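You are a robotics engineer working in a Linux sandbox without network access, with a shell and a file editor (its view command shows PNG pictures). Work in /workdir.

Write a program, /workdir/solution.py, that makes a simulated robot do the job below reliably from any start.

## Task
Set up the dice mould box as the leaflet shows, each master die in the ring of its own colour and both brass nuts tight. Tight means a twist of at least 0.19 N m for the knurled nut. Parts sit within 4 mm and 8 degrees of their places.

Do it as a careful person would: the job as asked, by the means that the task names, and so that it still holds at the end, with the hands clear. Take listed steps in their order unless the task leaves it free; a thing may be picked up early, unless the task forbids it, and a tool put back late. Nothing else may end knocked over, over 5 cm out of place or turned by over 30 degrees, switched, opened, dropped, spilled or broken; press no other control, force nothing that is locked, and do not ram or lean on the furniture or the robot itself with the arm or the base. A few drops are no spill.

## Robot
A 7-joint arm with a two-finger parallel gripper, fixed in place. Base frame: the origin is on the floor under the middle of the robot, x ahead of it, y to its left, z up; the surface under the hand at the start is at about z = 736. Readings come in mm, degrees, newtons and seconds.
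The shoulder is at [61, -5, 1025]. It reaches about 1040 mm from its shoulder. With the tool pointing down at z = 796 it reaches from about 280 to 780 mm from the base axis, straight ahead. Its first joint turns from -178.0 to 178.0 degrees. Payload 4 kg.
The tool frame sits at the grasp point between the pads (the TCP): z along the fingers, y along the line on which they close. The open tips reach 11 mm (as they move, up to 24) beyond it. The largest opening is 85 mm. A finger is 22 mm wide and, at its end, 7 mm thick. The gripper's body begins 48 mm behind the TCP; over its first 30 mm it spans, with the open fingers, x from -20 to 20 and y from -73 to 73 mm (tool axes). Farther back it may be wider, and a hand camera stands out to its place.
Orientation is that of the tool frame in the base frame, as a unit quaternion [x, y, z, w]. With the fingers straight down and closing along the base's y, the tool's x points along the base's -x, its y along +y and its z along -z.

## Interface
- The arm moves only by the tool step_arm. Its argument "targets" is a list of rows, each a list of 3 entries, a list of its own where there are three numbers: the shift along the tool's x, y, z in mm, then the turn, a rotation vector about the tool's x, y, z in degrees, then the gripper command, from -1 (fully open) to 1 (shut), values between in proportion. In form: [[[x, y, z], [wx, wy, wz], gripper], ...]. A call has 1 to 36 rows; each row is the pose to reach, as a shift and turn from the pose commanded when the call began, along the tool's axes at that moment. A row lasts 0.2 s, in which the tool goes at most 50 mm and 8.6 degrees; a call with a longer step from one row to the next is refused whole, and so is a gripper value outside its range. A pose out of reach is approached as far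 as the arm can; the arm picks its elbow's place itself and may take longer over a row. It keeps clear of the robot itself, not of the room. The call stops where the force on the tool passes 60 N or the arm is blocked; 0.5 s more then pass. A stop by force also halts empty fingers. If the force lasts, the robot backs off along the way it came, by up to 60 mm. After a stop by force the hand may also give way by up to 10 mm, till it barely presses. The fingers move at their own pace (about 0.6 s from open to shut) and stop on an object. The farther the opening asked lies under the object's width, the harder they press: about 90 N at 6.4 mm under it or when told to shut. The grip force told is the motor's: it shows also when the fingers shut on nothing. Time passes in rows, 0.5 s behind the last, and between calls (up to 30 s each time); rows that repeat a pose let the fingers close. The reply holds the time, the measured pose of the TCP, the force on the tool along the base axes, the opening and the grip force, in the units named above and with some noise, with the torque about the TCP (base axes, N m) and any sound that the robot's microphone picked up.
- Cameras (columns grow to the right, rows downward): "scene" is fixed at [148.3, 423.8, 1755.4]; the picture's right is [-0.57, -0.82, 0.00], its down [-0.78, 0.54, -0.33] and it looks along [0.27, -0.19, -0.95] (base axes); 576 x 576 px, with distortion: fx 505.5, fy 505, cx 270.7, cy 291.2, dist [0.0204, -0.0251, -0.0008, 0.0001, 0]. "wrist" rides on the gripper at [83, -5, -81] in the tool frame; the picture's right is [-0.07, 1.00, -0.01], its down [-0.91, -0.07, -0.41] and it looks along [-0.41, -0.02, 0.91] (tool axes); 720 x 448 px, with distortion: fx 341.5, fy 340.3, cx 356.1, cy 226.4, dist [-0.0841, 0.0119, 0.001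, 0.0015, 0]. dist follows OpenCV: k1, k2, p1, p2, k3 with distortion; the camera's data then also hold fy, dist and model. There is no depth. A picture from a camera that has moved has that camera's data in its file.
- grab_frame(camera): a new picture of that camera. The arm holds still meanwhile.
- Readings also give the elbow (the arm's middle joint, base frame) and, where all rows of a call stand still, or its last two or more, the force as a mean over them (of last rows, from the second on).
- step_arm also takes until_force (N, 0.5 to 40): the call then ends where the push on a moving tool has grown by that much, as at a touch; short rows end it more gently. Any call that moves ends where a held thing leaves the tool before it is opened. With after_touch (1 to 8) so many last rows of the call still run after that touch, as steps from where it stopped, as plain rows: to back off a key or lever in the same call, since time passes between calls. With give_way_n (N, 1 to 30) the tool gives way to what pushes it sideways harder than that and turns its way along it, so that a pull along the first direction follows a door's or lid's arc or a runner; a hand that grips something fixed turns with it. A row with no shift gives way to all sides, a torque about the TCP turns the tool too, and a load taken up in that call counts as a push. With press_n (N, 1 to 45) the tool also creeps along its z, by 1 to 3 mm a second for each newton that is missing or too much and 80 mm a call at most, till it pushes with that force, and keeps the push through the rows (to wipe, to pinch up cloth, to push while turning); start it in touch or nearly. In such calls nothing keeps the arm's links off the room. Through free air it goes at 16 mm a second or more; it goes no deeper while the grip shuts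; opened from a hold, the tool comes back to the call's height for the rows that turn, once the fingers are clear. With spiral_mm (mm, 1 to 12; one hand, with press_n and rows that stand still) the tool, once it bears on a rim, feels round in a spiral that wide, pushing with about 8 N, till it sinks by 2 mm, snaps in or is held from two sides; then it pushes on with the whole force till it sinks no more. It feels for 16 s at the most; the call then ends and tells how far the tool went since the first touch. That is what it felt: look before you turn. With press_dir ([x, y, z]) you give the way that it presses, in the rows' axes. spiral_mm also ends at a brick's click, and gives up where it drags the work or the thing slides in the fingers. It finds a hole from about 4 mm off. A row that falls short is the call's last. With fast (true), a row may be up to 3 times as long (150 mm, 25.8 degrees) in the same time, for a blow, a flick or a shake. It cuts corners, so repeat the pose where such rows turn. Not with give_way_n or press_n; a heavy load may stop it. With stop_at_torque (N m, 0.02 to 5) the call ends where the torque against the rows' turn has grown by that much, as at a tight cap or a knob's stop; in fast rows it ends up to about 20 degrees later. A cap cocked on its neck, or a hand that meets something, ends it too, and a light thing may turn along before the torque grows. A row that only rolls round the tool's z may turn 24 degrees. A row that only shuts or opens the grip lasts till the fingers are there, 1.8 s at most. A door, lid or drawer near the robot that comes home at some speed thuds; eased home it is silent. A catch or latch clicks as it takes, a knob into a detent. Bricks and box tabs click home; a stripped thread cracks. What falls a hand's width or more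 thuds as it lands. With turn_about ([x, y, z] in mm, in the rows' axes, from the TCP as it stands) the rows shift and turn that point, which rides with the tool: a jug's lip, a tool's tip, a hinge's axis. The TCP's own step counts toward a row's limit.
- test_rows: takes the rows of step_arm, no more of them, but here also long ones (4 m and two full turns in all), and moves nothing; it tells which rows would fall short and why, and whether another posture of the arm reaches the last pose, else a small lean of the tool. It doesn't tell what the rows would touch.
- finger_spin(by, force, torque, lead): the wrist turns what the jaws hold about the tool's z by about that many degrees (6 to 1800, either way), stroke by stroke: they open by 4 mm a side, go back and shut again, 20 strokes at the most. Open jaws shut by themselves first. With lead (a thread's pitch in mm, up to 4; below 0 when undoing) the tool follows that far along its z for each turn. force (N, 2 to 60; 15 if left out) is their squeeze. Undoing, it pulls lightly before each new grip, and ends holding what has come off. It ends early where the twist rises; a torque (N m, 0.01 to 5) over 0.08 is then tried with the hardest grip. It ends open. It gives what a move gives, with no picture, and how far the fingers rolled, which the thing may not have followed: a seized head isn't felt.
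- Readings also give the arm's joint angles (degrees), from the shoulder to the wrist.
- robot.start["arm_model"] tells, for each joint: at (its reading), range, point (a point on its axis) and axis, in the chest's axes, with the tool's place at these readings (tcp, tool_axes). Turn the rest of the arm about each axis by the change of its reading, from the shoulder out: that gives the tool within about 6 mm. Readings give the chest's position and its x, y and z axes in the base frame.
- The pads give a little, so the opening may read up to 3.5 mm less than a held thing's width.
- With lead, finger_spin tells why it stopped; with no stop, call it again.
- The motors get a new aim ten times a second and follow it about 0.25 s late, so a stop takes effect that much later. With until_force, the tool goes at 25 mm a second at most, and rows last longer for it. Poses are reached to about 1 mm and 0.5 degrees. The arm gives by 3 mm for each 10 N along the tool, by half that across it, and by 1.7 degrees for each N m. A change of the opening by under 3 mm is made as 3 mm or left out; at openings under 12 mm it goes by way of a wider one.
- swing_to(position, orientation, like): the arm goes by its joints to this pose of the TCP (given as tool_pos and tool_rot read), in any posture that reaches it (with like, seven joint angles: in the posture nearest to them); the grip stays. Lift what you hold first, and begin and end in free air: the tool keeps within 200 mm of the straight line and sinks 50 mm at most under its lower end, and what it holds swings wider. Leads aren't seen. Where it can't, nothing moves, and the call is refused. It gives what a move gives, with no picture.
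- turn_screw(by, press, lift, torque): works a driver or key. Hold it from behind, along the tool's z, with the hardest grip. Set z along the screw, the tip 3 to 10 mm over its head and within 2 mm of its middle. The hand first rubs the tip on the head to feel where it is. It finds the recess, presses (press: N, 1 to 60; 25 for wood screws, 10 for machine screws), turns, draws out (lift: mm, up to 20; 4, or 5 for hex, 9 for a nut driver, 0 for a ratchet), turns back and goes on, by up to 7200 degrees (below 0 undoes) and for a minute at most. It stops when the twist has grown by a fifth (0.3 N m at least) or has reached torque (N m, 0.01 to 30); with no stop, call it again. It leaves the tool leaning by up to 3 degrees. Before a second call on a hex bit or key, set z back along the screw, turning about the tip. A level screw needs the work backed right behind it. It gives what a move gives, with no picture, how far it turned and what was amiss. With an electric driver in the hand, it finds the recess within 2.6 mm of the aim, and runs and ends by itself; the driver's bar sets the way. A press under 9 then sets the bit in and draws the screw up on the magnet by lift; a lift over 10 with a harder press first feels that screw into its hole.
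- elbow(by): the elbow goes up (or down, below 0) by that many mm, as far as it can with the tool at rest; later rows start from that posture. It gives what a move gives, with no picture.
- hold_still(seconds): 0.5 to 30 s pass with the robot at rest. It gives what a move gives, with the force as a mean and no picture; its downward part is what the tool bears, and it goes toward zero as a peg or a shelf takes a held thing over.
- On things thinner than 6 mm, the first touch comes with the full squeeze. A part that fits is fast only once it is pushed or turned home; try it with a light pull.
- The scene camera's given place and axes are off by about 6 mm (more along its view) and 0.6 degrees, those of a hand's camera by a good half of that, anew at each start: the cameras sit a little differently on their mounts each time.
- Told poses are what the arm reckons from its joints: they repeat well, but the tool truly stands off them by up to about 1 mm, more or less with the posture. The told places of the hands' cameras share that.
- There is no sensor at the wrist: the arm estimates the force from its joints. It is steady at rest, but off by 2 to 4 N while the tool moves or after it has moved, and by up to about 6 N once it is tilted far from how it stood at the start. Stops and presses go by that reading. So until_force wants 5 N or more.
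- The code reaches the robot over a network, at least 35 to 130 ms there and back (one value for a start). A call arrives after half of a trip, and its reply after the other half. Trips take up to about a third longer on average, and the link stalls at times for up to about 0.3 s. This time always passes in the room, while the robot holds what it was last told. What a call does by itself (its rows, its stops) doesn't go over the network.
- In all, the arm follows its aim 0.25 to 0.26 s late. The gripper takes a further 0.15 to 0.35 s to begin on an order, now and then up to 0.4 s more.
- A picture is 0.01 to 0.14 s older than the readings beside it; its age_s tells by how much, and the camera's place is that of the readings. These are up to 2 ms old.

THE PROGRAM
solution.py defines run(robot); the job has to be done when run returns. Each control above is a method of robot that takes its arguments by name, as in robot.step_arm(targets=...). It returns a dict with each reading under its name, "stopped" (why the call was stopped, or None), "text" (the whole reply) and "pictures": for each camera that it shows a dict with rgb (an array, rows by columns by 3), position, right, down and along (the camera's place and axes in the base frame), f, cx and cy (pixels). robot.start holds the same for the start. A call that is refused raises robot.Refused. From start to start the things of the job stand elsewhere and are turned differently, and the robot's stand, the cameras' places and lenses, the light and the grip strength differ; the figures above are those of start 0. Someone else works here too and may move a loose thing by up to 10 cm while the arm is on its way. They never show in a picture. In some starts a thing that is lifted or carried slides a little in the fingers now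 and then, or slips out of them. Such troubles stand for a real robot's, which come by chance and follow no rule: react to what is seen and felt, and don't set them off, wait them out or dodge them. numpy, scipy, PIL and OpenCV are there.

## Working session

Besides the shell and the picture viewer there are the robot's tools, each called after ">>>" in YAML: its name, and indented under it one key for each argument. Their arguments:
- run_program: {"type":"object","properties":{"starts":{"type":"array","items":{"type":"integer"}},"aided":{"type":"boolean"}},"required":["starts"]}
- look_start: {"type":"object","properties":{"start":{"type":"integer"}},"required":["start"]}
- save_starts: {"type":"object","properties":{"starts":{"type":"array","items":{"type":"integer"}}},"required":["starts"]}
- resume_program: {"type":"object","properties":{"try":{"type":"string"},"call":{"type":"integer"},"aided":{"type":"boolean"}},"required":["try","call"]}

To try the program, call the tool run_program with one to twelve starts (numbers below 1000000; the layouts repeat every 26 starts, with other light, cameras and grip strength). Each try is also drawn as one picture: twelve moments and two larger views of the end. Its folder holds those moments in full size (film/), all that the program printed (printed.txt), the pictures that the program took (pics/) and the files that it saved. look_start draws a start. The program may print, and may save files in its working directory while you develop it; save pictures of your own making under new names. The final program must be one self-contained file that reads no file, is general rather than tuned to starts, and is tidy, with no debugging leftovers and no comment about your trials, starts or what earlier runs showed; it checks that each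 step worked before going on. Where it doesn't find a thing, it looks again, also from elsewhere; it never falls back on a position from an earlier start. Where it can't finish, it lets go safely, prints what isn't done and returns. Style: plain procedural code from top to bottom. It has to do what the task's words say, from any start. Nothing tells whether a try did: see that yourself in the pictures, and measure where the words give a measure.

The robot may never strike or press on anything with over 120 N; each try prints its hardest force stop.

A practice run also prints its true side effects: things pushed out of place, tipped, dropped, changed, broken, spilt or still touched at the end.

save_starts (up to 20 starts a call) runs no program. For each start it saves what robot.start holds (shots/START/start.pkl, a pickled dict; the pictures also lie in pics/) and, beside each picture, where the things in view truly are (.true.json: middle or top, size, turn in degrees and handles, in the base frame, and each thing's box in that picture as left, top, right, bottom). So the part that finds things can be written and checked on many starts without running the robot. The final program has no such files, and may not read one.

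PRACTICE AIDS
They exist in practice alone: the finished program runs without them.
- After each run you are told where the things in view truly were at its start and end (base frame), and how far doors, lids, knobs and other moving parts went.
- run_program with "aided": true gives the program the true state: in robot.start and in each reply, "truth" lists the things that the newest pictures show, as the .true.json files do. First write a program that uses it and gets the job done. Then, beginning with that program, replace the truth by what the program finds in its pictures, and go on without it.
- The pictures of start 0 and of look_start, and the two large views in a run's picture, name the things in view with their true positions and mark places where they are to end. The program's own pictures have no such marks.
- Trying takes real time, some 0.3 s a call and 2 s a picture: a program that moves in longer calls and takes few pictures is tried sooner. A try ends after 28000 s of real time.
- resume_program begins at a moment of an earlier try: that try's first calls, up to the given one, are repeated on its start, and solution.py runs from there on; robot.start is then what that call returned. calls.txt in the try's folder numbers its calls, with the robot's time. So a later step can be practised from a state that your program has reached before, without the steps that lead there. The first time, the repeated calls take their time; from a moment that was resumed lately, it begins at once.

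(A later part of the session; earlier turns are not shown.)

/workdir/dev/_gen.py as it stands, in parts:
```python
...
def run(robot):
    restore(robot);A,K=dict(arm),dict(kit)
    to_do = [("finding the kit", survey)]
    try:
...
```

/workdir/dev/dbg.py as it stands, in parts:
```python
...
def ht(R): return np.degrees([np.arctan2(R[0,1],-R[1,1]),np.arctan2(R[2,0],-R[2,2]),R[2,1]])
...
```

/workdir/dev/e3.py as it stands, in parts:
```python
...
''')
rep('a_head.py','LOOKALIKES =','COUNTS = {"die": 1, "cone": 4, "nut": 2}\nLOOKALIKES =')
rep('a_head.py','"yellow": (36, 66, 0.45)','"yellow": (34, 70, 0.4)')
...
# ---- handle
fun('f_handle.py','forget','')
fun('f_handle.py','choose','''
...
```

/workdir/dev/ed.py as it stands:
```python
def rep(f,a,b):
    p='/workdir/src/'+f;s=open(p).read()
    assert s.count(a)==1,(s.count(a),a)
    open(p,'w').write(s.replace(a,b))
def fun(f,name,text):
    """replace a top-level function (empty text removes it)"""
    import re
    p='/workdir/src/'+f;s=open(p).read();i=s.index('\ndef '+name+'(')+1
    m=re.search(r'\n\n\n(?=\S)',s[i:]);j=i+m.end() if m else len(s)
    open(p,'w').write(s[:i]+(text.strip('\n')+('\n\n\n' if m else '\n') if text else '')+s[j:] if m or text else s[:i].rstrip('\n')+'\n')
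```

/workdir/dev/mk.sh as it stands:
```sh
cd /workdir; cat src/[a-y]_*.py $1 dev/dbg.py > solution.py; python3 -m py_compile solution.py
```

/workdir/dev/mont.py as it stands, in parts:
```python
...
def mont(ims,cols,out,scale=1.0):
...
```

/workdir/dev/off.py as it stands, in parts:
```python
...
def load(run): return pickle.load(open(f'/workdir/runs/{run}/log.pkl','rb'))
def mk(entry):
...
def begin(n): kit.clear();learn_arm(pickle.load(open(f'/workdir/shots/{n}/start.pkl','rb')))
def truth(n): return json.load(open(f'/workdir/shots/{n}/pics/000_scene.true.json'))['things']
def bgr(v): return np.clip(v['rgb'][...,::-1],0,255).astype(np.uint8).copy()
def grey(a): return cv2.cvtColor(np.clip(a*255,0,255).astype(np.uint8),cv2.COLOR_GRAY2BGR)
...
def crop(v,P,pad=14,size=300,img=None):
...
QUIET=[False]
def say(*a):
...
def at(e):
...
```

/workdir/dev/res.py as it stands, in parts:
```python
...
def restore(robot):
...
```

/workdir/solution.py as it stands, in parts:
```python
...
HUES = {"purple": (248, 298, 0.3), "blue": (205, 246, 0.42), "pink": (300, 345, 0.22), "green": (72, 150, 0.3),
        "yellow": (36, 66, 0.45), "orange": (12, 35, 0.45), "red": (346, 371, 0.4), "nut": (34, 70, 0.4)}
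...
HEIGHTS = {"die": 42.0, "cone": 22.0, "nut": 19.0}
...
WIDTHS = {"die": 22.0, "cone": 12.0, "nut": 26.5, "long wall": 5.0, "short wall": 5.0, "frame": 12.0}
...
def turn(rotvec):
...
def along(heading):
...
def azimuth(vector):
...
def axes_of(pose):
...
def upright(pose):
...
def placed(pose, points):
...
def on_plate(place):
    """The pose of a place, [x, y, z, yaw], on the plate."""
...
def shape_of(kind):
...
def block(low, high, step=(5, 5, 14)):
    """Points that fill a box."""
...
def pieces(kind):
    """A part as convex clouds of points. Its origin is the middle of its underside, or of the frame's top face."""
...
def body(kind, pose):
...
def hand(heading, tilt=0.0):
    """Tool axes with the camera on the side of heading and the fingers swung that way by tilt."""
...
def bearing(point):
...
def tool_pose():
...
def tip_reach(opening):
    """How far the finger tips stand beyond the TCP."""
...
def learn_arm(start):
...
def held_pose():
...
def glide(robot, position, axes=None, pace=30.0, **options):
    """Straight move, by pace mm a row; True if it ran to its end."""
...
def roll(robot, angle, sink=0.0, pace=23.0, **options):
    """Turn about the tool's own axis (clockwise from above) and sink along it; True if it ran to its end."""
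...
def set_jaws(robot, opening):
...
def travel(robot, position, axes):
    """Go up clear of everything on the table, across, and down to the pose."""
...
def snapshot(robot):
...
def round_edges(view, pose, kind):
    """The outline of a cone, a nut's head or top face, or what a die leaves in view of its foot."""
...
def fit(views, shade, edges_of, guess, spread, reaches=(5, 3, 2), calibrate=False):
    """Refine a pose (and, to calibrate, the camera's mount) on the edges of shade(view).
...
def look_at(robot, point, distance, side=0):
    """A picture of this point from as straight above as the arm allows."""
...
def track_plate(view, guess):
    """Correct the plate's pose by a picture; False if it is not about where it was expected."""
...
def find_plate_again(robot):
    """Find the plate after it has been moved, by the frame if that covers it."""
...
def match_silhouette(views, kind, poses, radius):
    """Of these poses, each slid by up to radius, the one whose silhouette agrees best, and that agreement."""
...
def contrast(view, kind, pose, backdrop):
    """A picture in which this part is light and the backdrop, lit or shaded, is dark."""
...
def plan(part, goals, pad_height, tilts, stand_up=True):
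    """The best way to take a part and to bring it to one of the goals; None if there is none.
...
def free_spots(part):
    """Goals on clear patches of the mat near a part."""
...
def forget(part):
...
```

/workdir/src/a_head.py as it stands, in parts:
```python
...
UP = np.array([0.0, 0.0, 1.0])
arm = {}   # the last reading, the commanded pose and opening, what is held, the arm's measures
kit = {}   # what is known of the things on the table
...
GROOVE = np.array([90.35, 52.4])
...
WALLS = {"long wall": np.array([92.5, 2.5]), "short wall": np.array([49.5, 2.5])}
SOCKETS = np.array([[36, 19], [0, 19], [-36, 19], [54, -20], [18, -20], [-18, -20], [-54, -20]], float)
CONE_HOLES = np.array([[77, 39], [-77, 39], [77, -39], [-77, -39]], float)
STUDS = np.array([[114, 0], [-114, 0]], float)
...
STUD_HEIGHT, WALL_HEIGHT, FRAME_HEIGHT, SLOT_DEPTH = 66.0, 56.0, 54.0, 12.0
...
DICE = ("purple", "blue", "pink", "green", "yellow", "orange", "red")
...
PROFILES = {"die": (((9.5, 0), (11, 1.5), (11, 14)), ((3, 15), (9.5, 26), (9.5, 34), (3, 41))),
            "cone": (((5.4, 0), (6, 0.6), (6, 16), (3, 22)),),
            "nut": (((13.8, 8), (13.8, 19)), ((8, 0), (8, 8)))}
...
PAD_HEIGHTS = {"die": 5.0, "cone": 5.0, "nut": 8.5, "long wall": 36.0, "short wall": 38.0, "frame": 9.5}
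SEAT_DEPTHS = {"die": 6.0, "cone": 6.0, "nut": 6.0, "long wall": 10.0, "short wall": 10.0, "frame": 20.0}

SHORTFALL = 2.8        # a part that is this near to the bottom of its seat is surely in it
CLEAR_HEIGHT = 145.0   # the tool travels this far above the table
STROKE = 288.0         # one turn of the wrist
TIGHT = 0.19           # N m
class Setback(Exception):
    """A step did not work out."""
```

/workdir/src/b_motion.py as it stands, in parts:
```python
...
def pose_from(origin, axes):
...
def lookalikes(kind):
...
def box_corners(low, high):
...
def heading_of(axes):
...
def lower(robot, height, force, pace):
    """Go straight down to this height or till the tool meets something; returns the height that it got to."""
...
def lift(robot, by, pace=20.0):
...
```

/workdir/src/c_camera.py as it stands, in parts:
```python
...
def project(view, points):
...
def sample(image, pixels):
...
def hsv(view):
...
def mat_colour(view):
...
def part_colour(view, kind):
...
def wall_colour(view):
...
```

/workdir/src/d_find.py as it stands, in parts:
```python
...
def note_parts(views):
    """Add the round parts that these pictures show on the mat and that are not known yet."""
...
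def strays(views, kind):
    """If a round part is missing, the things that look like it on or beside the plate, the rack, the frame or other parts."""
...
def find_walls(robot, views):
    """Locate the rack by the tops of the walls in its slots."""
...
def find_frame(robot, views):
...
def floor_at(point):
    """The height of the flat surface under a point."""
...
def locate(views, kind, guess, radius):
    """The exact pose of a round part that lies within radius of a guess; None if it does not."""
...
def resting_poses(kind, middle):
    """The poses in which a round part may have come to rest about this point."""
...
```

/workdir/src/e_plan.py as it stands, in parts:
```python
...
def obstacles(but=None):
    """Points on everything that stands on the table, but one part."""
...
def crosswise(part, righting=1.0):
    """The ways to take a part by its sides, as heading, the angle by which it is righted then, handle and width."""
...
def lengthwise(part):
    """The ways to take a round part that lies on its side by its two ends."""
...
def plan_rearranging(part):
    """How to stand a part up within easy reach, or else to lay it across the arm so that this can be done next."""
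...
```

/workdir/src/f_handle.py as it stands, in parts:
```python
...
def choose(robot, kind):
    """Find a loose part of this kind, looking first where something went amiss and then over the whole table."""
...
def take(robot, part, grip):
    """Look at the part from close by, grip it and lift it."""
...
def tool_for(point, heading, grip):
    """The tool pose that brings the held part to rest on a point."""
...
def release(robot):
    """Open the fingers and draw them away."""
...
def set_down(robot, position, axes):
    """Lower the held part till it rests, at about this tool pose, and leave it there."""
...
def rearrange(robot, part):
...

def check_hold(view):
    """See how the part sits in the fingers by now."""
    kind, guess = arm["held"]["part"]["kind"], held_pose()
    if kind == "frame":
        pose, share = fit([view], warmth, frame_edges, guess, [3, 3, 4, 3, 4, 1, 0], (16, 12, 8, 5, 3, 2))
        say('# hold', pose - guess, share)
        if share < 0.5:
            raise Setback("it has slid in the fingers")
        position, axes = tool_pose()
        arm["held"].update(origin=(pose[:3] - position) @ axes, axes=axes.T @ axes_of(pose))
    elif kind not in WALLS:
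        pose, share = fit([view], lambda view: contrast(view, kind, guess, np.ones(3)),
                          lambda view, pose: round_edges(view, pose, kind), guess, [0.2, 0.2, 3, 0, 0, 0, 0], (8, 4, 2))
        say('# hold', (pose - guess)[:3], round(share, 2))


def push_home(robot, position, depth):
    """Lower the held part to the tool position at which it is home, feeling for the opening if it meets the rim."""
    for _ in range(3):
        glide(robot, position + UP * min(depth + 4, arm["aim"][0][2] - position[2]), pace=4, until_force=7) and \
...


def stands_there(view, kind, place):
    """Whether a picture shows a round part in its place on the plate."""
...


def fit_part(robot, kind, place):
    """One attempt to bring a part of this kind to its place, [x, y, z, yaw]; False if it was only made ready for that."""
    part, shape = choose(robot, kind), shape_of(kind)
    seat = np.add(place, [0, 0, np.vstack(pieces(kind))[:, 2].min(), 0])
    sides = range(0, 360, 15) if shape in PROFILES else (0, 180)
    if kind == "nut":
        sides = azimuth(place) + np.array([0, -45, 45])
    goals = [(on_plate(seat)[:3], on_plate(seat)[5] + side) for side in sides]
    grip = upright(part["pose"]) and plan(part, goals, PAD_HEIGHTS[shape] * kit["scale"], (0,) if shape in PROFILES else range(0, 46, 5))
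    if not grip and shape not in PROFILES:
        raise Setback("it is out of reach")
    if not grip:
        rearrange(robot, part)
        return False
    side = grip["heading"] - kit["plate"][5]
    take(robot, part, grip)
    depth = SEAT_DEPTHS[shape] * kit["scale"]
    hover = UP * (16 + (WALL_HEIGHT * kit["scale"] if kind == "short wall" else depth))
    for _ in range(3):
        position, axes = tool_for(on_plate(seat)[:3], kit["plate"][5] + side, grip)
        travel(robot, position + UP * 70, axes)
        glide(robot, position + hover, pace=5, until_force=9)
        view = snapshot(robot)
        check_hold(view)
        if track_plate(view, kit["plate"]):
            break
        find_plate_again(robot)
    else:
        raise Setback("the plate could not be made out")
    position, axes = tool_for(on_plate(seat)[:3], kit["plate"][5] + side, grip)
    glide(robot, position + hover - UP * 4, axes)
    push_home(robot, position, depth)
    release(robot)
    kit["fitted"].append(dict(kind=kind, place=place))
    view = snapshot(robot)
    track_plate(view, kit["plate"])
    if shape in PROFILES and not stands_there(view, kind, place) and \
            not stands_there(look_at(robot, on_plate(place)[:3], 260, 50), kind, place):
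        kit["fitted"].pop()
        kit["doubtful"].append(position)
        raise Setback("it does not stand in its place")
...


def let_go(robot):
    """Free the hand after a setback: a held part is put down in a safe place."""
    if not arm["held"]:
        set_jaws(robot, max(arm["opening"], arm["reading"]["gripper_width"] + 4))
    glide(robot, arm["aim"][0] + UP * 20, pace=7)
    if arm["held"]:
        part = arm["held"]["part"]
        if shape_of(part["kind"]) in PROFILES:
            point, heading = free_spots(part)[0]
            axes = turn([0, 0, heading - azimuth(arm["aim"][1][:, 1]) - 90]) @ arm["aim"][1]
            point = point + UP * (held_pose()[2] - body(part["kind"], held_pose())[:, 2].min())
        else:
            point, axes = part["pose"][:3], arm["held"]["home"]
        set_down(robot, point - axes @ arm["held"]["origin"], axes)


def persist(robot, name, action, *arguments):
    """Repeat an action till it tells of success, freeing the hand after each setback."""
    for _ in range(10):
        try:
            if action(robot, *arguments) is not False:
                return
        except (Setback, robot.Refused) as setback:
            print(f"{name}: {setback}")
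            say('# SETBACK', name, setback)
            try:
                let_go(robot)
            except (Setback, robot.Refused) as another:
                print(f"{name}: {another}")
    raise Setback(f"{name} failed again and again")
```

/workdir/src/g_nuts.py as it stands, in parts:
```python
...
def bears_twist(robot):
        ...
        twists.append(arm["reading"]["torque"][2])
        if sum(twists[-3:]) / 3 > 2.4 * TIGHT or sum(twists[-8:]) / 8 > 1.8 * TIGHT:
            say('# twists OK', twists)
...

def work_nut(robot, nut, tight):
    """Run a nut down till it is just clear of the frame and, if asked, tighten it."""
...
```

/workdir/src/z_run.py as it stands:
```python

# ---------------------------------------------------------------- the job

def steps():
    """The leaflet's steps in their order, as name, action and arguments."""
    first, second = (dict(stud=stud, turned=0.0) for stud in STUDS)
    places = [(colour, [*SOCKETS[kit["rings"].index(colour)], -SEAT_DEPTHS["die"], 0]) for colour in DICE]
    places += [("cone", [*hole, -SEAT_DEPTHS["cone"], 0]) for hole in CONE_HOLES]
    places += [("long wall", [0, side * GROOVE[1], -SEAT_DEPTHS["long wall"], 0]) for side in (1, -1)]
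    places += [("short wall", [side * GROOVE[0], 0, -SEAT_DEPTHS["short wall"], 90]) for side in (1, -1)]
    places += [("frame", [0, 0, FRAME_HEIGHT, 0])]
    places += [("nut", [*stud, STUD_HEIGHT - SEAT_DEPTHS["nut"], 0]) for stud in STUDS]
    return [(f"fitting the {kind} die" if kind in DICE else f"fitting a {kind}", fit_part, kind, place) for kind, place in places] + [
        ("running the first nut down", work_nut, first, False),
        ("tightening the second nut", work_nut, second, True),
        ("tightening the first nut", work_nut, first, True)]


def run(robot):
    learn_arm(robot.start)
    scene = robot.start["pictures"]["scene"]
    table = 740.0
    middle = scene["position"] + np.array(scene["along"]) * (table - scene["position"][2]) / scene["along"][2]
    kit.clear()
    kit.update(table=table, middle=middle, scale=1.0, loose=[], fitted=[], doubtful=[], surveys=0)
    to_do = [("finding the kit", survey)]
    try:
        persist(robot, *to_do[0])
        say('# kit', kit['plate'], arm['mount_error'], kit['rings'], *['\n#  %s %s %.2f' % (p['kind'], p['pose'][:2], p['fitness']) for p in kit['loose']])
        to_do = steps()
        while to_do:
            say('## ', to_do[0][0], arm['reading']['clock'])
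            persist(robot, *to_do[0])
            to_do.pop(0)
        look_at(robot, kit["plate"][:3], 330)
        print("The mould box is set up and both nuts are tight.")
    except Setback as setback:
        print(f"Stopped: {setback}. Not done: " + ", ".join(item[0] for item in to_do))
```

```bash
cd /workdir && cat > dev/e4.py <<'EOF'
from ed import *
fun('f_handle.py','check_hold','''
def check_hold(view):
    """See how the frame hangs in the fingers; a die, which the jaws centre, shows how far the camera sits to the side."""
    kind, guess = arm["held"]["part"]["kind"], held_pose()
    position, axes = tool_pose()
    if kind == "frame":
        pose, share = fit([view], warmth, frame_edges, guess, [3, 3, 4, 3, 4, 1, 0], (16, 12, 8, 5, 3, 2))
        say('# hold', pose - guess, share)
        if share < 0.5:
            raise Setback("it has slid in the fingers")
        arm["held"].update(origin=(pose[:3] - position) @ axes, axes=axes.T @ axes_of(pose))
    elif kind in DICE:
        pose, share = fit([view], lambda view: contrast(view, kind, guess, np.ones(3)),
                          lambda view, pose: round_edges(view, pose, kind), guess, [3, 3, 0, 0, 0, 0, 0], (8, 4, 2))
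        aside = (pose - guess)[:3] @ axes[:, 1]
        say('# hold', (pose - guess)[:3] @ axes, round(share, 2))
        if share > 0.7 and abs(aside) < 2:
            arm["mount_error"][0] -= aside / (1.2 + len(kit["fitted"]))
''')
fun('f_handle.py','push_home','''
def lead_in(robot, home, depth, entry):
    """Lower the held part toward the tool position at which it is home, till it is in its seat by more than entry.

    Where it meets the rim, it is lifted and tried a little to the side, along a widening spiral.
    """
    rim, deepest, best, index = home[2] + depth, np.inf, 0, 0
    for trial in range(1, 40):
        height = lower(robot, rim + 3, force=7, pace=4)
        if height < rim + 5:
            height = lower(robot, home[2] - 4, force=7, pace=1.2)
        say('# short', round(height - home[2], 1), trial, (tool_pose()[0] - home) @ tool_pose()[1])
        if height < rim - entry:
            return
        rim = max(rim, height) if height < home[2] + depth + 8 else rim
        deepest, best = (height, index) if height < deepest or index == best else (deepest, best)
        index = best if deepest < rim - entry else trial
        lift(robot, max(rim - height, 0) + 4, pace=4)
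        glide(robot, np.r_[home[:2], arm["aim"][0][2]] + 0.5 * np.sqrt(index) * along(137.5 * index))
    raise Setback("it did not go into its seat")
''')
fun('f_handle.py','stands_there','''
def in_place(robot, view, part):
    """Whether a fitted round part stands in its place, by this picture or by one more; if not, it counts as lost."""
    pose = on_plate(part["place"])
    say('# stands %.2f' % match_silhouette([view], part["kind"], [pose], 3)[1])
    if match_silhouette([view], part["kind"], [pose], 3)[1] > 0.35 or \\
            match_silhouette([look_at(robot, pose[:3], 260, 50)], part["kind"], [pose], 3)[1] > 0.35:
        return True
    kit["fitted"] = [other for other in kit["fitted"] if other is not part]
    kit["doubtful"].append(pose[:3])
    return False


def press_wall(robot, kind, place):
    """Press a wall home with the shut finger tips and check by touch how high it stands."""
    pose = on_plate(place)
    top = placed(pose, UP * WALL_HEIGHT) + UP * tip_reach(0)
    set_jaws(robot, 0)
    glide(robot, top + UP * 30, hand(heading_of(arm["aim"][1])))
    lower(robot, top[2] + 9, force=7, pace=5)
    proud = lower(robot, top[2] - 8, force=12, pace=1.5) - top[2]
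    say('# NOTE proud', round(proud, 1))
    lift(robot, 40)
    if proud > 2:
        kit["loose"].append(dict(kind=kind, pose=np.r_[pose[:3] + UP * proud, pose[3:]], fitness=9, examined=True))
    if not -3 < proud <= 2:
        raise Setback("it does not stand in its groove")


def line_up(robot, seat, side, grip, hover):
    """Bring the held part above its seat and aim it by a picture; returns the tool position at which it is home."""
    for _ in range(3):
        home, axes = tool_for(on_plate(seat)[:3], kit["plate"][5] + side, grip)
        travel(robot, home + UP * 85, axes)
        lower(robot, home[2] + hover, force=9, pace=5)
        view = snapshot(robot)
        check_hold(view)
        if track_plate(view, kit["plate"]):
            home, axes = tool_for(on_plate(seat)[:3], kit["plate"][5] + side, grip)
            glide(robot, np.r_[home[:2], arm["aim"][0][2]], axes)
            return home
        find_plate_again(robot)
    raise Setback("the plate could not be made out")
''')
fun('f_handle.py','fit_part','''
def fit_part(robot, kind, place):
    """One attempt to bring a part of this kind to its place, [x, y, z, yaw]; False if it was only made ready for that."""
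    if any(part["place"] == place for part in kit["fitted"]):
        return True
    part, shape, scale = choose(robot, kind), shape_of(kind), kit["scale"]
    seat = np.add(place, [0, 0, np.vstack(pieces(kind))[:, 2].min(), 0])
    sides, tilts = (range(0, 360, 15), [0]) if shape in PROFILES else ((0, 180), range(0, 46, 5))
    if kind == "nut":
        sides = azimuth(place) + np.array([0, -45, 45])
    goals = [(on_plate(seat)[:3] + UP * SHORTFALL, on_plate(seat)[5] + side) for side in sides]
    grip = upright(part["pose"]) and plan(part, crosswise(part), tilts, PAD_HEIGHTS[shape] * scale, goals)
    if not grip and shape not in PROFILES:
        raise Setback("it is out of reach")
    if not grip:
        rearrange(robot, part)
        return False
    take(robot, part, grip)
    depth = SEAT_DEPTHS[shape] * scale
    home = line_up(robot, seat, grip["heading"] - kit["plate"][5], grip, 16 + (WALL_HEIGHT * scale if kind == "short wall" else depth))
    lead_in(robot, home, depth, 3.0 if kind in WALLS else depth - SHORTFALL * scale)
    release(robot)
    if kind in WALLS:
        press_wall(robot, kind, place)
    kit["fitted"].append(dict(kind=kind, place=place))
    view = snapshot(robot)
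    track_plate(view, kit["plate"])
    if shape in PROFILES and not in_place(robot, view, kit["fitted"][-1]):
        raise Setback("it does not stand in its place")
    return True


def review(robot):
    """Look whether all dice and cones still stand in their places."""
    view = look_at(robot, kit["plate"][:3], 260)
    if not track_plate(view, kit["plate"]):
        find_plate_again(robot)
    for part in kit["fitted"]:
        in_place(robot, view, part)
''')
fun('f_handle.py','let_go','''
def let_go(robot):
    """Free the hand after a setback: a held part is put down in a safe place."""
    if not arm["held"]:
        set_jaws(robot, max(arm["opening"], arm["reading"]["gripper_width"] + 4))
    lift(robot, 20, pace=7)
    if arm["held"]:
        part = arm["held"]["part"]
        point, axes = part["pose"][:3], arm["held"]["home"]
        if shape_of(part["kind"]) in PROFILES:
            point = free_spots(part)[0] + UP * (held_pose()[2] - body(part["kind"], held_pose())[:, 2].min())
            axes = turn([0, 0, bearing(point) - heading_of(arm["aim"][1])]) @ arm["aim"][1]
        set_down(robot, point - axes @ arm["held"]["origin"], axes)
''')
fun('f_handle.py','persist','''
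def persist(robot, name, action, *arguments):
    """Repeat an action till it tells of success, freeing the hand after each setback; False if it never does."""
    for _ in range(14):
        try:
            if arm["held"]:
                let_go(robot)
            if action(robot, *arguments) is not False:
                return True
        except (Setback, robot.Refused) as setback:
            print(f"{name}: {setback}")
            say('# SETBACK', name, setback)
            with suppress(Setback, robot.Refused):
                let_go(robot)
    return False
''')
# ---- nuts
rep('g_nuts.py','''        if sum(twists[-3:]) / 3 > 2.4 * TIGHT or sum(twists[-8:]) / 8 > 1.8 * TIGHT:''',
'''        if any(sum(twists[-count:]) / count > margin * TIGHT for count, margin in ((1, 3.7), (3, 2.4), (8, 1.85))):''')
fun('g_nuts.py','work_nut','''
def work_nut(robot, nut, tight, ease=0.0):
    """Run a nut down till it is just clear of the frame; if asked, tighten it and ease it again by an angle."""
    reach_nut(robot, nut["stud"], nut["turned"])
    grip_nut(robot)
    run_down(robot, nut, ((STUD_HEIGHT - FRAME_HEIGHT) * kit["scale"] - SEAT_DEPTHS["nut"] - 1.3) * 360)
    if tight:
        tighten(robot, nut)
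    if ease:
        if stroke_left() > STROKE - ease:
            open_round_nut(robot)
            roll(robot, ease)
            grip_nut(robot)
        roll(robot, 0, 9)
        roll(robot, -ease, pace=8)
        roll(robot, 0, -9)
    open_round_nut(robot)
    snapshot(robot)  #DBG
    lift(robot, 55)
''')
open('/workdir/src/z_run.py','w').write('''

# ---------------------------------------------------------------- the job

def fitting(places):
    return [(f"fitting the {kind} die" if kind in DICE else f"fitting a {kind}", fit_part, kind, place) for kind, place in places]


def steps():
    """The leaflet's steps in their order, as name, action and arguments.

    The nuts are drawn down in turn, since a nut that is tightened alone lifts the frame's other end.
    """
    inside = fitting([(colour, [*SOCKETS[kit["rings"].index(colour)], -SEAT_DEPTHS["die"], 0]) for colour in DICE] +
                     [("cone", [*hole, -SEAT_DEPTHS["cone"], 0]) for hole in CONE_HOLES])
    box = fitting([("long wall", [0, side * GROOVE[1], -SEAT_DEPTHS["long wall"], 0]) for side in (1, -1)] +
                  [("short wall", [side * GROOVE[0], 0, -SEAT_DEPTHS["short wall"], 90]) for side in (1, -1)] +
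                  [("frame", [0, 0, FRAME_HEIGHT, 0])] +
                  [("nut", [*stud, STUD_HEIGHT - SEAT_DEPTHS["nut"], 0]) for stud in STUDS])
    first, second = (dict(stud=stud, turned=0.0) for stud in STUDS)
    return inside + [("checking the dice and cones", review)] + inside + box + [
        ("running the first nut down", work_nut, first, False),
        ("running the second nut down", work_nut, second, True, 100.0),
        ("tightening the first nut", work_nut, first, True),
        ("tightening the second nut", work_nut, second, True)]


def run(robot):
    learn_arm(robot.start)
    scene = robot.start["pictures"]["scene"]
    middle = scene["position"] + np.array(scene["along"]) * (ROUGH_TABLE - scene["position"][2]) / scene["along"][2]
    kit.clear()
    kit.update(table=ROUGH_TABLE, middle=middle, scale=1.0, loose=[], fitted=[], doubtful=[], surveys=0)
    if not persist(robot, "finding the kit", survey):
        print("Nothing is done: the mould plate was not found.")
        return
    say('# kit', kit['plate'], arm['mount_error'], kit['rings'], *['\\n#  %s %s %.2f' % (p['kind'], p['pose'][:2], p['fitness']) for p in kit['loose']])
    to_do = steps()
    while to_do:
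        say('## ', to_do[0][0], arm['reading']['clock'])
        if not persist(robot, *to_do[0]):
            print("Not done: " + ", ".join(dict.fromkeys(item[0] for item in to_do if not is_fitted(item[-1]))))
            return
        to_do.pop(0)
    persist(robot, "clearing the hand", look_at, kit["plate"][:3], 330)
    print("The mould box is set up and both nuts are tight.")
''')
rep('a_head.py','SHORTFALL = ','ROUGH_TABLE = 740.0    # the table\'s height till it is measured\nSHORTFALL = ')
rep('f_handle.py','''    if any(part["place"] == place for part in kit["fitted"]):
        return True''','''    if is_fitted(place):
        return True''')
rep('f_handle.py','''def fit_part(robot''','''def is_fitted(place):
    return any(part["place"] == place for part in kit["fitted"])


def fit_part(robot''')
EOF
cd dev && python3 e4.py && cd .. && sh dev/mk.sh src/z_run.py && python3 -m pyflakes solution.py 2>&1 | head; cat > dev/gen.sh <<'EOF'
# gen.sh run pic : resume the whole job from that picture
cd /workdir; python3 - <<'PY'
s=open('src/z_run.py').read()
i=s.index('    learn_arm(robot.start)');j=s.index('    to_do = steps()')
open('dev/_gen.py','w').write(s[:i]+'    restore(robot)\n'+s[j:])
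PY
python3 dev/res.py $1 $2 dev/_gen.py
EOF
cat > dev/t5.py <<'EOF'
from off import *
QUIET[0]=True
N={'four':'red','six-':'orange','eigh':'yellow','ten-':'green','perc':'pink','twel':'blue','twen':'purple','regi':'cone','shor':'short wall','long':'long wall','clam':'frame','knur':'nut'}
exec(open('/workdir/src/z_run.py').read())
def world(n):
    begin(n);T=truth(n);s=T[0]['size'][0]/256;z=T[0]['foot_top_z'][0]
    kit.update(table=z,scale=s,plate=np.r_[T[0]['centre'][:2],z+18*s,0,0,T[0]['yaw'],s],fitted=[],rings=list(DICE))
    kit['loose']=[dict(kind=N[t['name'][:4]],pose=np.r_[t['centre'][:2],t['foot_top_z'][0]+8*s*('clamp' in t['name']),0,0,t['yaw'],s]) for t in T[1:]]
    g=block((-200,-800,z),(900,800,z),(10,10,1));r=np.linalg.norm((g-arm['shoulder'])[:,:2],axis=1);kit['mat']=g[(r>400)&(r<670)&(np.linalg.norm(g-kit['plate'][:3],axis=1)<500)]
if __name__=='__main__':
  for n in list(range(26))+[27]:
    world(n);s=kit['scale'];t0=time.time()
    out=[]
    for _,act,*a in steps()[12:30]:
        kind,place=a;shape=shape_of(kind);P=[p for p in kit['loose'] if p['kind']==kind]
        if P:
            part=P[0];seat=np.add(place,[0,0,np.vstack(pieces(kind))[:,2].min(),0])
            goals=[(on_plate(seat)[:3]+UP*SHORTFALL,on_plate(seat)[5]+x) for x in (range(0,360,15) if shape in PROFILES else (0,180))]
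            g=plan(part,crosswise(part),(0,) if shape in PROFILES else range(0,46,5),PAD_HEIGHTS[shape]*s,goals)
            if g: out.append('%s%d'%(kind[0],g['cost'])+('/%d'%g['last_tilt'] if g['last_tilt'] else ''))
            else:
                try: g=plan_rearranging(part)
                except Setback: g=None
                out.append(kind[0].upper()+('%d/%d'%(g['cost'],g['last_tilt']) if g else '-FAIL'))
            forget(part)
        kit['fitted'].append(dict(kind=kind,place=place))
    print(n,*out,'%.0fs'%(time.time()-t0))
EOF
python3 dev/t5.py
```

```text
python3.13: No module named pyflakes
0 P3/15 b2 P3/10 g2 Y3/15 o11 R2/10 c1 c1 c7 C2/10 l2 l2 s3 s3 4s
1 P2/5 b2 P3/15 G2/5 y10 o10 r2 c1 c2 C2/5 c5 l2 l2 s3 s3 3s
2 p2 b2 p2 g2 y12 o12 r2 c2 C3/15 c7 c6 l3 l4/10 s2 s2 2s
3 p2 b2 p2 g2 y7 o7 R3/15 c1 c1 C2/5 c3 l3 l3 s2 s2 2s
4 p2 b2 P2/10 g2 y7 O2/5 r3 c1 c1 c4 c4 l3 l3 s2 s2 2s
5 p2 B3/15 P2/10 G2/5 y14 o14 r3 c1 c2 c8 c8 l3 l3 s2 s2 3s
6 P5/30 B4/25 P3/15 g2 y13 o13 R2/10 c1 c2 c7 c8 l3 l3 s2 s3 3s
7 p2 b2 P3/15 g3 y11 O3/15 r2 c2 C2/5 C4/25 c5 l2 l2 s3 s3 2s
8 p2 B2/5 P5/30 G2/10 y11 O5/25 r3 c1 c1 c5 c5 l3 l3 s2 s2 3s
9 p2 b2 P2/5 g2 Y4/20 o13 R4/20 c1 c2 c8 C3/15 l3 l3 s3 s3 3s
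10 P3/15 B1/0 p2 g2 y10 O7/40 r2 c1 C2/5 c4 C2/5 l2 l2 s3 s3 3s
11 p2 b2 p2 g2 y10 o10 r3 c1 C3/20 c4 c4 l3 l3 s2 s2 2s
12 p2 b2 p2 g2 Y4/20 o8 r3 C2/10 C2/10 c2 c3 l3 l3 s2 s2 2s
13 p2 b2 p2 g2 y12 O3/15 r2 C2/5 c1 c6 c6 l3 l3 s2 s2 3s
14 p2 b2 P5/30 g2 y10 o10 r3 c1 c2 c3 c4 l3 l3 s2 s2 2s
15 P2/5 b2 P2/10 g2 y11 o11 r3 C3/15 C2/5 c4 c5 l3 l3 s2 s2 4s
16 p2 b2 p2 G2/10 y10 O4/25 r2 c1 C2/5 c3 C2/10 l3 l3 s2 s2 2s
17 p2 B2/5 p2 g2 y14 o13 r3 C3/15 c2 c8 C2/5 l3 l3 s2 s2 3s
18 p2 b2 p2 g2 y10 o10 R5/30 c2 c1 c5 c5 l2 l2 s3 s3 2s
19 p2 b2 P4/25 g2 Y2/5 o14 r3 C3/15 C2/10 c8 c9 l3 l3 s2 s2 3s
20 P4/25 B2/10 p2 g2 Y2/5 o7 R5/30 c1 c2 c2 c3 l3 l3 s3 s3 3s
21 p2 b2 p2 G3/15 Y4/25 o6 r2 C2/5 c1 c2 c2 l2 l2 s3 s3 2s
22 p2 b2 p2 G4/20 y12 o12 r2 c1 c1 c8 c8 l3/10 l5/15 s3 s3 2s
23 p1 B3/15 p2 g2 Y4/20 o8 r3 C3/20 c1 c2 c2 l3 l3 s3 s2 2s
24 p2 b2 P4/20 g2 y14 o13 R4/20 C2/5 C2/5 C5/30 c8 l3 l3 s2 s2 3s
25 P4/20 b2 p2 g2 y7 O3/15 R3/15 C3/20 c1 c3 c2 l3 l3 s2 s2 2s
27 p1 b1 p1 G2/5 y7 o7 r2 c1 c2 C4/25 c2 l2 l2 s3 s3 2s
```

```bash
cd /workdir && cat > dev/t9.py <<'EOF'
exec(open('/workdir/dev/t5.py').read().split("if __name__")[0])
rng=np.random.default_rng(int(sys.argv[1]));fails=0;t0=time.time();from collections import Counter;C=Counter()
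for it in range(int(sys.argv[2])):
    n=int(rng.integers(26));world(n);s=kit['scale']
    k=int(rng.integers(0,5));S=steps()[12:30]
    for _,_,kind,place in S[:k]:
        kit['loose']=[p for p in kit['loose'] if p['kind']!=kind];kit['fitted'].append(dict(kind=kind,place=place))
    kind=[S[k][2],S[k][2],S[k][2],'cone','nut'][it%5];kit['loose']=[p for p in kit['loose'] if p['kind']!=kind]
    while True:
        c=kit['plate'][:3]+np.r_[rng.normal(size=2)*[70,200][it%2],0]
        pose=np.r_[0,0,0,0,rng.choice([58,90,180]) if kind=='nut' else 90,rng.uniform(0,360),s];pts=body(kind,pose)
        pose[:3]=np.r_[(c-(pts.min(0)+pts.max(0))/2)[:2],floor_at(c)-pts[:,2].min()]
        O=obstacles();O=O[O[:,2]>floor_at(c)+1]
        ax=placed(pose,np.linspace([0,0,6],[0,0,HEIGHTS[kind]-6],8))
        r=np.linalg.norm((c-arm['shoulder'])[:2])
        if cKDTree(O[:,:2]).query(ax[:,:2])[0].min()>WIDTHS[shape_of(kind)]/2 and 200<c[0] and r<850:break
    part=dict(kind=kind,pose=pose);kit['loose'].append(part);out=[];d=cKDTree(O[:,:2]).query(ax[:,:2])[0].min()
    for j in range(4):
        try:g=plan_rearranging(part)
        except Setback: out.append('FAIL');break
        ax=hand(g['heading'],g['last_tilt']);R=ax@g['axes'].T@axes_of(part['pose'])
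        part['pose']=pose_from(g['point']+UP*g['rise'],R);out.append('%d:%d>%d w%d'%(g['cost'],ht(g['axes'])[1],g['last_tilt'],g['width']))
        if upright(part['pose']):break
    else: out.append('LOOP')
    C[(shape_of(kind),len(out) if upright(part['pose']) else out[-1])]+=1
    if not upright(part['pose']) or it<6: print(n,kind,pose[:6],'r%d'%r,'floor',round(floor_at(c)-kit['table']),'gap %.0f'%d,*out)
print(C,time.time()-t0)
EOF
python3 dev/t9.py 1 70 > /tmp/a.txt & python3 dev/t9.py 2 70 > /tmp/b.txt; wait; cat /tmp/a.txt /tmp/b.txt
```

```text
12 pink [496.25  27.01 768.77   0.    90.   341.51] r455 floor 18 gap 33 6:-25>65 w21
6 blue [647.75 256.89 742.27   0.    90.   271.26] r634 floor 0 gap 14 5:0>0 w38 8:-29>49 w20
21 pink [520.82  -3.72 766.89   0.    90.   145.12] r445 floor 18 gap 30 29:-29>60 w21
23 cone [ 234.14 -445.98  763.09    0.     90.    100.95] r468 floor 18 gap 60 21:-29>60 w12
12 nut [427.45  13.96 776.71   0.   180.   349.17] r367 floor 18 gap 41 28:70>-20 w26 2:0>0 w26 7:-29>60 w26
10 pink [ 389.25 -154.44  758.53    0.     90.     22.45] r376 floor 0 gap 97 9:-14>64 w21
Counter({('die', 1): 35, ('cone', 1): 11, ('nut', 1): 9, ('die', 2): 7, ('cone', 2): 3, ('nut', 3): 2, ('nut', 4): 2, ('nut', 2): 1}) 26.249922275543213
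21 blue [527.26  37.97 766.89   0.    90.   236.68] r458 floor 18 gap 51 9:-25>65 w21
7 pink [552.57 145.89 766.53   0.    90.   348.28] r530 floor 17 gap 21 4:10>10 w20 9:-29>59 w20
22 green [ 213.21 -403.53  776.96    0.     90.    279.2 ] r449 floor 17 gap 26 29:-14>64 w20
25 cone [710.5  363.21 741.98   0.    90.   249.75] r737 floor 0 gap 40 13:55>-35 w11
18 nut [350.15 230.27 745.15   0.    90.   244.73] r360 floor 0 gap 25 18:-10>-10 w25 6:-25>64 w25
22 pink [ 262.76 -387.17  776.96    0.     90.    185.97] r429 floor 17 gap 52 7:-25>65 w20
14 pink [536.47  56.99 753.66   0.    90.   223.05] r466 floor 0 gap 11 FAIL
Counter({('die', 1): 30, ('die', 2): 11, ('cone', 1): 10, ('nut', 1): 7, ('nut', 2): 6, ('cone', 2): 4, ('nut', 4): 1, ('die', 'FAIL'): 1}) 28.081188440322876
```

```bash
cd /workdir && cat > dev/e5.py <<'EOF'
from ed import *
fun('e_plan.py','plan_rearranging','''
def plan_rearranging(part):
    """How to stand a part up within easy reach, or else to lay it across the arm so that this can be done next."""
    spots, any_side = free_spots(part), (0, -30, 30, -60, 60, -100, 100, -150, 150)
    choices = [(0, crosswise(part), any_side)]
    if not upright(part["pose"]):
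        choices += [(6, crosswise(part, 0.88), any_side), (14, crosswise(part, 0), (-90, 90)), (20, lengthwise(part), (0,))]
    best, least = None, np.inf
    for penalty, ways, sides in choices:
        goals = [(spot, bearing(spot) + side) for spot in spots for side in sides]
        grip = penalty + 3 < least and plan(part, ways, range(-35, 71, 5), 2.0, goals)
        if grip and grip["cost"] + penalty < least:
            best, least = grip, grip["cost"] + penalty
    if not best:
        raise Setback("there is no room for the fingers")
    return best
''')
EOF
cd dev && python3 e5.py && cd .. && python3 dev/t9.py 3 40 | tail -4; sh dev/mk.sh src/z_run.py; cat > dev/t10.py <<'EOF'
from off import *
QUIET[0]=True
# replay survey spotting and wall finding on logged pictures
for n in (101,102,103,104,105,106,108,109):
    L=load(f'020_start{n}');k=next(i for i,e in enumerate(L) if e[0].endswith('take'))
    at(L[k]);views=[mk(e) for e in L[:7]];kit['loose']=[];note_parts(views)
    from collections import Counter
    print(n,dict(Counter(p['kind'] for p in kit['loose'])))
    v=mk(L[k-2]);look_at=lambda *a:v;old=kit.pop('rack');find_walls(None,views);print(kit['rack']-old)
    v=mk(L[k-1]);find_frame(None,views)
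    keep=kit['loose']
    for kind in DICE+('cone',):
        kit['loose']=[p for p in keep if p['kind'] not in lookalikes(kind)]
        S=strays(views,kind);print('   ',kind,*['%.2f%s'%(p['fitness'],'' if min(np.linalg.norm(p['pose'][:2]-q['pose'][:2]) for q in keep if q['kind'] in lookalikes(kind))<15 else '!'+str(round(floor_at(p['pose'])-kit['table']))) for p in S],end='')
    print()
EOF
python3 dev/t10.py
```

```text
20 nut [515.3  286.04 783.71   0.   180.     0.54] r537 floor 18 gap 52 10:59>-30 w26 2:0>0 w26 6:-25>65 w26
7 purple [575.84  72.   749.44   0.    90.   321.02] r532 floor 0 gap 30 9:-20>59 w20
20 blue [542.95  26.28 757.91   0.    90.    70.79] r490 floor 0 gap 22 FAIL
Counter({('die', 1): 19, ('cone', 1): 5, ('die', 2): 3, ('nut', 3): 3, ('cone', 2): 3, ('nut', 1): 3, ('die', 'FAIL'): 2, ('nut', 2): 2}) 20.290498733520508
101 {'orange': 1, 'green': 1, 'pink': 1, 'purple': 1, 'cone': 4, 'blue': 1, 'nut': 2, 'yellow': 2}Traceback (most recent call last):
  File "/workdir/dev/t10.py", line 9, in <module>
    v=mk(L[k-2]);look_at=lambda *a:v;old=kit.pop('rack');find_walls(None,views);print(kit['rack']-old)
                                                         ~~~~~~~~~~^^^^^^^^^^^^
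  File "/workdir/src/d_find.py", line 160, in find_walls
    view = look_at(robot, rough[:3], 330)
  File "/workdir/src/d_find.py", line 21, in look_at
    travel(robot, *tool)
    ~~~~~~^^^^^^^^^^^^^^
  File "/workdir/src/b_motion.py", line 248, in travel
    arrived = start[2] > level - 5 or glide(robot, raised(start, old_axes, level))
                                      ~~~~~^^^^^^^^^^^^^^^^^^^^^^^^^^^^^^^^^^^^^^^
  File "/workdir/src/b_motion.py", line 196, in glide
    arrived = step(robot, [(shift * row / count, twist * row / count) for row in range(1, min(count, 36) + 1)], **options)
  File "/workdir/src/b_motion.py", line 186, in step
    return take_reading(robot.step_arm(targets=rows, **options), (position + axes @ rows[-1][0], axes @ turn(rows[-1][1])))
                        ^^^^^^^^^^^^^^
AttributeError: 'NoneType' object has no attribute 'step_arm'
```

```bash
cd /workdir && sed -i 's/^from off import \*/from off import *\nimport off/; s/look_at=lambda/off.look_at=lambda/' dev/t10.py && python3 dev/t10.py; grep -A20 '^# kit' runs/020_start101/trace.txt | cut -c1-150
```

```text
101 {'orange': 1, 'green': 1, 'pink': 1, 'purple': 1, 'cone': 4, 'blue': 1, 'nut': 2, 'yellow': 2}
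[ 0.03  0.09 -0.21  0.    0.    0.06  0.  ]
    purple 1.72    blue 1.86    pink 1.69    green 1.87    yellow 1.82 1.75 1.75 1.68!15    orange 1.89    red    cone 1.92 1.82 1.81 1.76
102 {'orange': 1, 'yellow': 1, 'nut': 2, 'cone': 4, 'blue': 1, 'green': 1, 'pink': 1, 'red': 1, 'purple': 1}
[-0.16 -0.16 -0.4   0.    0.    0.05  0.  ]
    purple 1.52    blue 1.80    pink 1.76    green 1.65    yellow 1.96 1.93 1.89    orange 1.94    red 1.76    cone 1.83 1.77 1.77 1.72!0
103 {'blue': 1, 'yellow': 1, 'pink': 1, 'cone': 4, 'orange': 1, 'green': 1, 'nut': 2, 'purple': 1, 'red': 1}
[-0.29  0.16 -0.34  0.    0.    0.07  0.  ]
    purple 1.76    blue 1.91    pink 1.72    green 1.87    yellow 1.93 1.89 1.89    orange 1.86    red 1.77    cone 1.85!0 1.78 1.77 1.77
104 {'orange': 1, 'blue': 1, 'red': 1, 'green': 1, 'nut': 2, 'pink': 1, 'yellow': 1, 'purple': 1, 'cone': 5}
[14.96  1.57 -0.1   0.    0.    0.01  0.  ]
    purple 1.57    blue 1.91    pink 1.88    green 1.85    yellow 1.89 1.87 1.84    orange 1.91    red 1.66    cone 1.77 1.74 1.73 1.70
105 {'blue': 1, 'cone': 4, 'nut': 2, 'yellow': 2, 'orange': 1, 'purple': 1, 'green': 1, 'pink': 1, 'red': 1}
[-0.08 -0.2  -0.58  0.    0.    0.12  0.  ]
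    purple 1.72    blue 1.96    pink 1.76    green 1.90    yellow 1.93 1.91 1.89    orange 1.86 1.54!15    red 1.68    cone 1.91 1.86 1.86 1.85
106 {'cone': 5, 'yellow': 1, 'green': 1, 'nut': 2, 'orange': 1, 'pink': 1, 'blue': 1, 'purple': 1, 'red': 1}
[-0.31  0.28 -0.41  0.    0.    0.03  0.  ]
    purple 1.51    blue 1.85    pink 1.74    green 1.93    yellow 1.92 1.91 1.90    orange 1.88    red 1.66    cone 1.95 1.90 1.90 1.79
108 {'blue': 1, 'cone': 4, 'pink': 1, 'purple': 1, 'red': 1, 'yellow': 1, 'orange': 1, 'nut': 2, 'green': 1}
# kit [ 283.56 -436.48  757.51    0.1    -0.      4.44    1.01] [ 0.64 -2.63  0.73 -0.45  0.26 -0.33] ['purple', 'blue', 'pink', 'green', 'yellow', 'o
#  orange [ 621.   -237.73] 1.98 
#  green [ 494.22 -448.5 ] 1.97 
#  pink [ 571.39 -317.4 ] 1.96 
#  purple [ 524.73 -529.67] 1.91 
#  cone [ 526.76 -434.61] 1.89 
#  cone [ 476.81 -553.03] 1.86 
#  blue [ 663.37 -487.62] 1.84 
#  cone [ 451.31 -595.82] 1.84 
#  cone [ 600.   -597.51] 1.82 
#  nut [ 605.25 -434.  ] 1.81 
#  yellow [ 434.48 -731.86] 1.76 
#  nut [ 515.94 -738.12] 1.74 
#  long wall [  -1.42 -555.77] 1.00 
#  long wall [   0.97 -598.23] 1.00 
#  short wall [  -6.2  -470.84] 1.00 
#  short wall [  -3.81 -513.3 ] 1.00 
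#  frame [ 270.24 -617.84] 1.00
##  fitting the purple die 68.5
# plan purple 21 3.0 0 [ 318.4 -414.5  751.5] 304.4 [-48.73   0.     0.  ]
36 step_ take/set_jaws/roll  t 70.2 p 259.3 -573.4 980.9 h -71.5 23.8 -0.1 F 2.5 0.9 -0.7 T -0.06 0.48 -0.07 w 33.6 0.0Traceback (most recent call last):
  File "/workdir/dev/t10.py", line 10, in <module>
    v=mk(L[k-2]);off.look_at=lambda *a:v;old=kit.pop('rack');find_walls(None,views);print(kit['rack']-old)
                                                                                          ~~~^^^^^^^^
KeyError: 'rack'
```

```bash
cd /workdir && cat > dev/t11.py <<'EOF'
from off import *
L=load('020_start101');print([(t['name'][:6],t['centre']) for t in truth(101)])
k=next(i for i,e in enumerate(L) if e[0].endswith('take'));at(L[k])
t=[t for t in truth(101) if t['name'].startswith('four')][0];P=np.array(t['centre'],float);ims=[]
for e in L[:7]:
    v=mk(e);uv=project(v,P)
    if 10<uv[0]<710 and 10<uv[1]<438:
        print(uv,[round(float(sample(c,uv[None,None])[0,0]),2) for c in hsv(v)])
        B=box_corners(P-25,P+25);ims+=[crop(v,B),crop(v,B,img=grey(part_colour(v,'red')*v['open'])),crop(v,B,img=grey(mat_colour(v)))]
print(arm['balance']);import inspect;print(inspect.getsource(mont))
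mont(ims,3,'/workdir/m1.png')
L=load('020_start108');print([e[0] for e in L[:20]])
EOF
python3 dev/t11.py; grep -E '^# (rack|frame|wood)' runs/020_start108/trace.txt | head; grep -E '^# locate red' runs/020_start101/trace.txt | head -3
```

```text
[('mould ', [284.0, -437.0, 782.0]), ('four-s', [220.0, -311.0, 757.0]), ('six-si', [621.0, -238.0, 762.0]), ('eight-', [434.0, -734.0, 761.0]), ('ten-si', [494.0, -448.0, 760.0]), ('percen', [571.0, -318.0, 760.0]), ('twelve', [664.0, -489.0, 760.0]), ('twenty', [525.0, -530.0, 761.0]), ('regist', [600.0, -598.0, 750.0]), ('regist', [452.0, -596.0, 750.0]), ('regist', [527.0, -435.0, 750.0]), ('regist', [477.0, -554.0, 750.0]), ('short ', [-6.0, -472.0, 771.0]), ('short ', [-3.0, -514.0, 771.0]), ('long m', [-1.0, -556.0, 771.0]), ('long m', [1.0, -598.0, 771.0])]
[195.84 345.06] [80.7, 0.04, 84.92]
[357.26 300.62] [4.18, 0.48, 105.21]
[514.22 354.24] [58.42, 0.12, 60.13]
[1.04 0.95 1.02]
def mont(ims,cols,out,scale=1.0):
    ims=[cv2.imread(i) if isinstance(i,str) else i for i in ims]
    h=max(i.shape[0] for i in ims);w=max(i.shape[1] for i in ims)
    ims=[cv2.copyMakeBorder(i,0,h-i.shape[0],0,w-i.shape[1],0) for i in ims]
    while len(ims)%cols: ims.append(ims[0]*0)
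    m=np.vstack([np.hstack(ims[i:i+cols]) for i in range(0,len(ims),cols)])
    if scale!=1: m=cv2.resize(m,None,fx=scale,fy=scale,interpolation=cv2.INTER_AREA if scale<1 else cv2.INTER_CUBIC)
    cv2.imwrite(out,m)

['survey/look_round', 'survey/look_round', 'survey/look_round', 'survey/look_round', 'survey/look_round', 'survey/look_round', 'survey/look_round', 'survey/find_plate/look_at', 'survey/find_plate', 'survey/find_plate', 'survey/find_plate', 'survey/find_plate', 'survey/find_plate', 'survey/find_walls/find_slab/look_at', 'survey/find_frame/find_slab/look_at', 'take', 'take', '', '', 'take']
# rack [ 581.54 -136.92  764.32    0.      0.     93.64    1.03] 0.9886363636363636
# wood [-40.64 -51.44  50.95  49.4 ]
# frame [722.27  55.21 756.43   0.     0.    99.75   1.03] 0.9607843137254902
# locate red [ 217.32 -304.46  739.3     0.      0.      0.  ] moved [-1.69  6.79] fit [-0.99  1.19] agree 0.48 share 0.92
# locate red [ 217.42 -303.57  739.35    0.      0.      0.  ] moved [0.1  0.89] fit [-1.3   2.29] agree 0.54 share 0.48
# locate red [ 217.49 -304.71  739.31    0.      0.      0.  ] moved [-3.05  5.25] fit [-0.95  1.75] agree 0.49 share 0.92
```

View /workdir/m1.png

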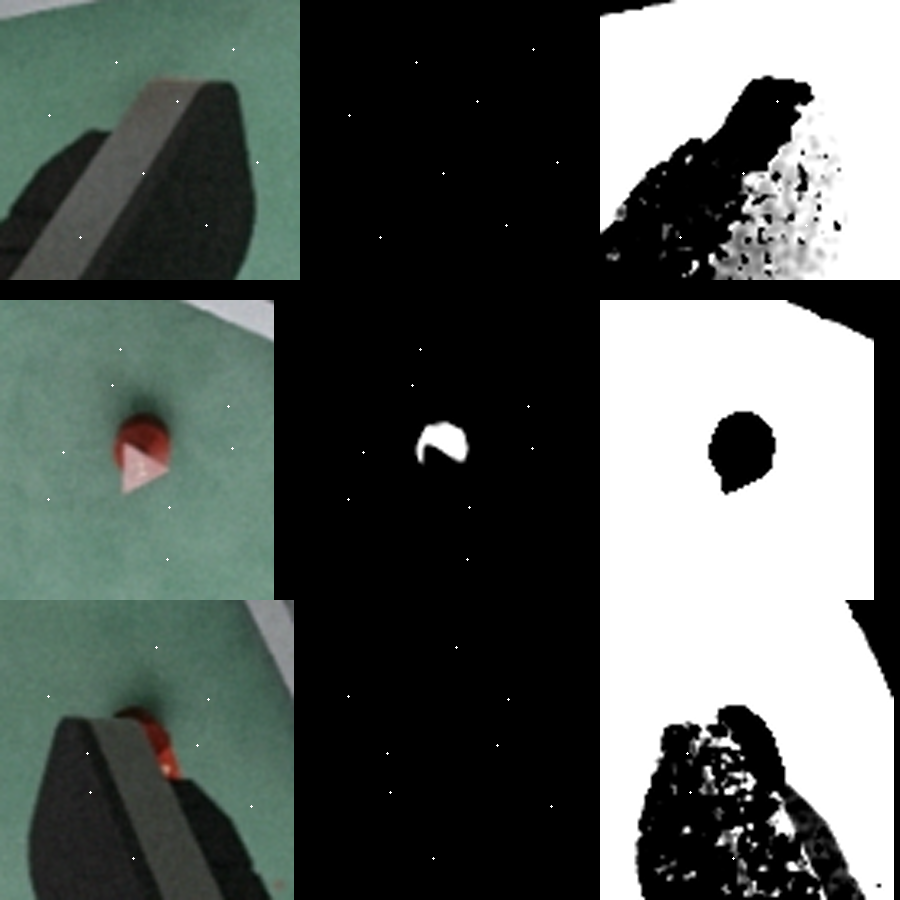

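```bash
cd /workdir && cat > dev/t11.py <<'EOF'
from off import *
import off
L=load('020_start108');at(L[15]);views=[mk(e) for e in L[:7]];v=mk(L[13]);off.look_at=lambda *a:v
S=off.search
def sr(*a):
    r=S(*a);print(r);return r
off.search=sr
find_walls(None,views)
mont([bgr(v),grey(wall_colour(v))],2,'/workdir/m1.png')
L=load('020_start101')
for i,e in enumerate(L):
    if e[0].endswith('examine') and L[i+3][0].endswith('take') and i<75:
        at(e);V=[mk(x) for x in L[i:i+3]]
        for pale in (.4,.28):
            HUES['red']=(346,371,pale)
            p,a=match_silhouette(V,'red',resting_poses('red',np.array([220,-311,757.])),22);p=locate(V,'red',p,2);locate([mk(L[i+3])],'red',p,18)
EOF
python3 dev/t11.py
```

```text
(array([ 580.93, -137.6 ,  764.65,    0.  ,    0.  ,   92.  ,    1.03]), 0.5623112916946411)
(array([ 581.93, -142.6 ,  810.06,    0.  ,    0.  ,   93.5 ,    1.03]), 0.7029716968536377)
# rack [ 581.6  -142.61  809.51    0.      0.     93.64    1.03] 0.09090909090909091
# locate red [ 196.9  -334.1   739.28    0.      0.      0.  ] moved [-1.4 -1.4] fit [0. 0.] agree 0.00 share 0.00Traceback (most recent call last):
  File "/workdir/dev/t11.py", line 16, in <module>
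    p,a=match_silhouette(V,'red',resting_poses('red',np.array([220,-311,757.])),22);p=locate(V,'red',p,2);locate([mk(L[i+3])],'red',p,18)
                                                                                                          ~~~~~~^^^^^^^^^^^^^^^^^^^^^^^^^
  File "/workdir/src/d_find.py", line 285, in locate
    rough, agreement = match_silhouette(views, kind, [guess], radius)
                       ~~~~~~~~~~~~~~~~^^^^^^^^^^^^^^^^^^^^^^^^^^^^^^
  File "/workdir/src/d_find.py", line 253, in match_silhouette
    centre = body(kind, poses[0]).mean(axis=0)
             ~~~~^^^^^^^^^^^^^^^^
  File "/workdir/src/b_motion.py", line 92, in body
    return placed(pose, np.vstack(pieces(kind)))
  File "/workdir/src/b_motion.py", line 36, in placed
    return np.asarray(points, float) * pose[6] @ axes_of(pose).T + pose[:3]
                                       ~~~~^^^
TypeError: 'NoneType' object is not subscriptable
```

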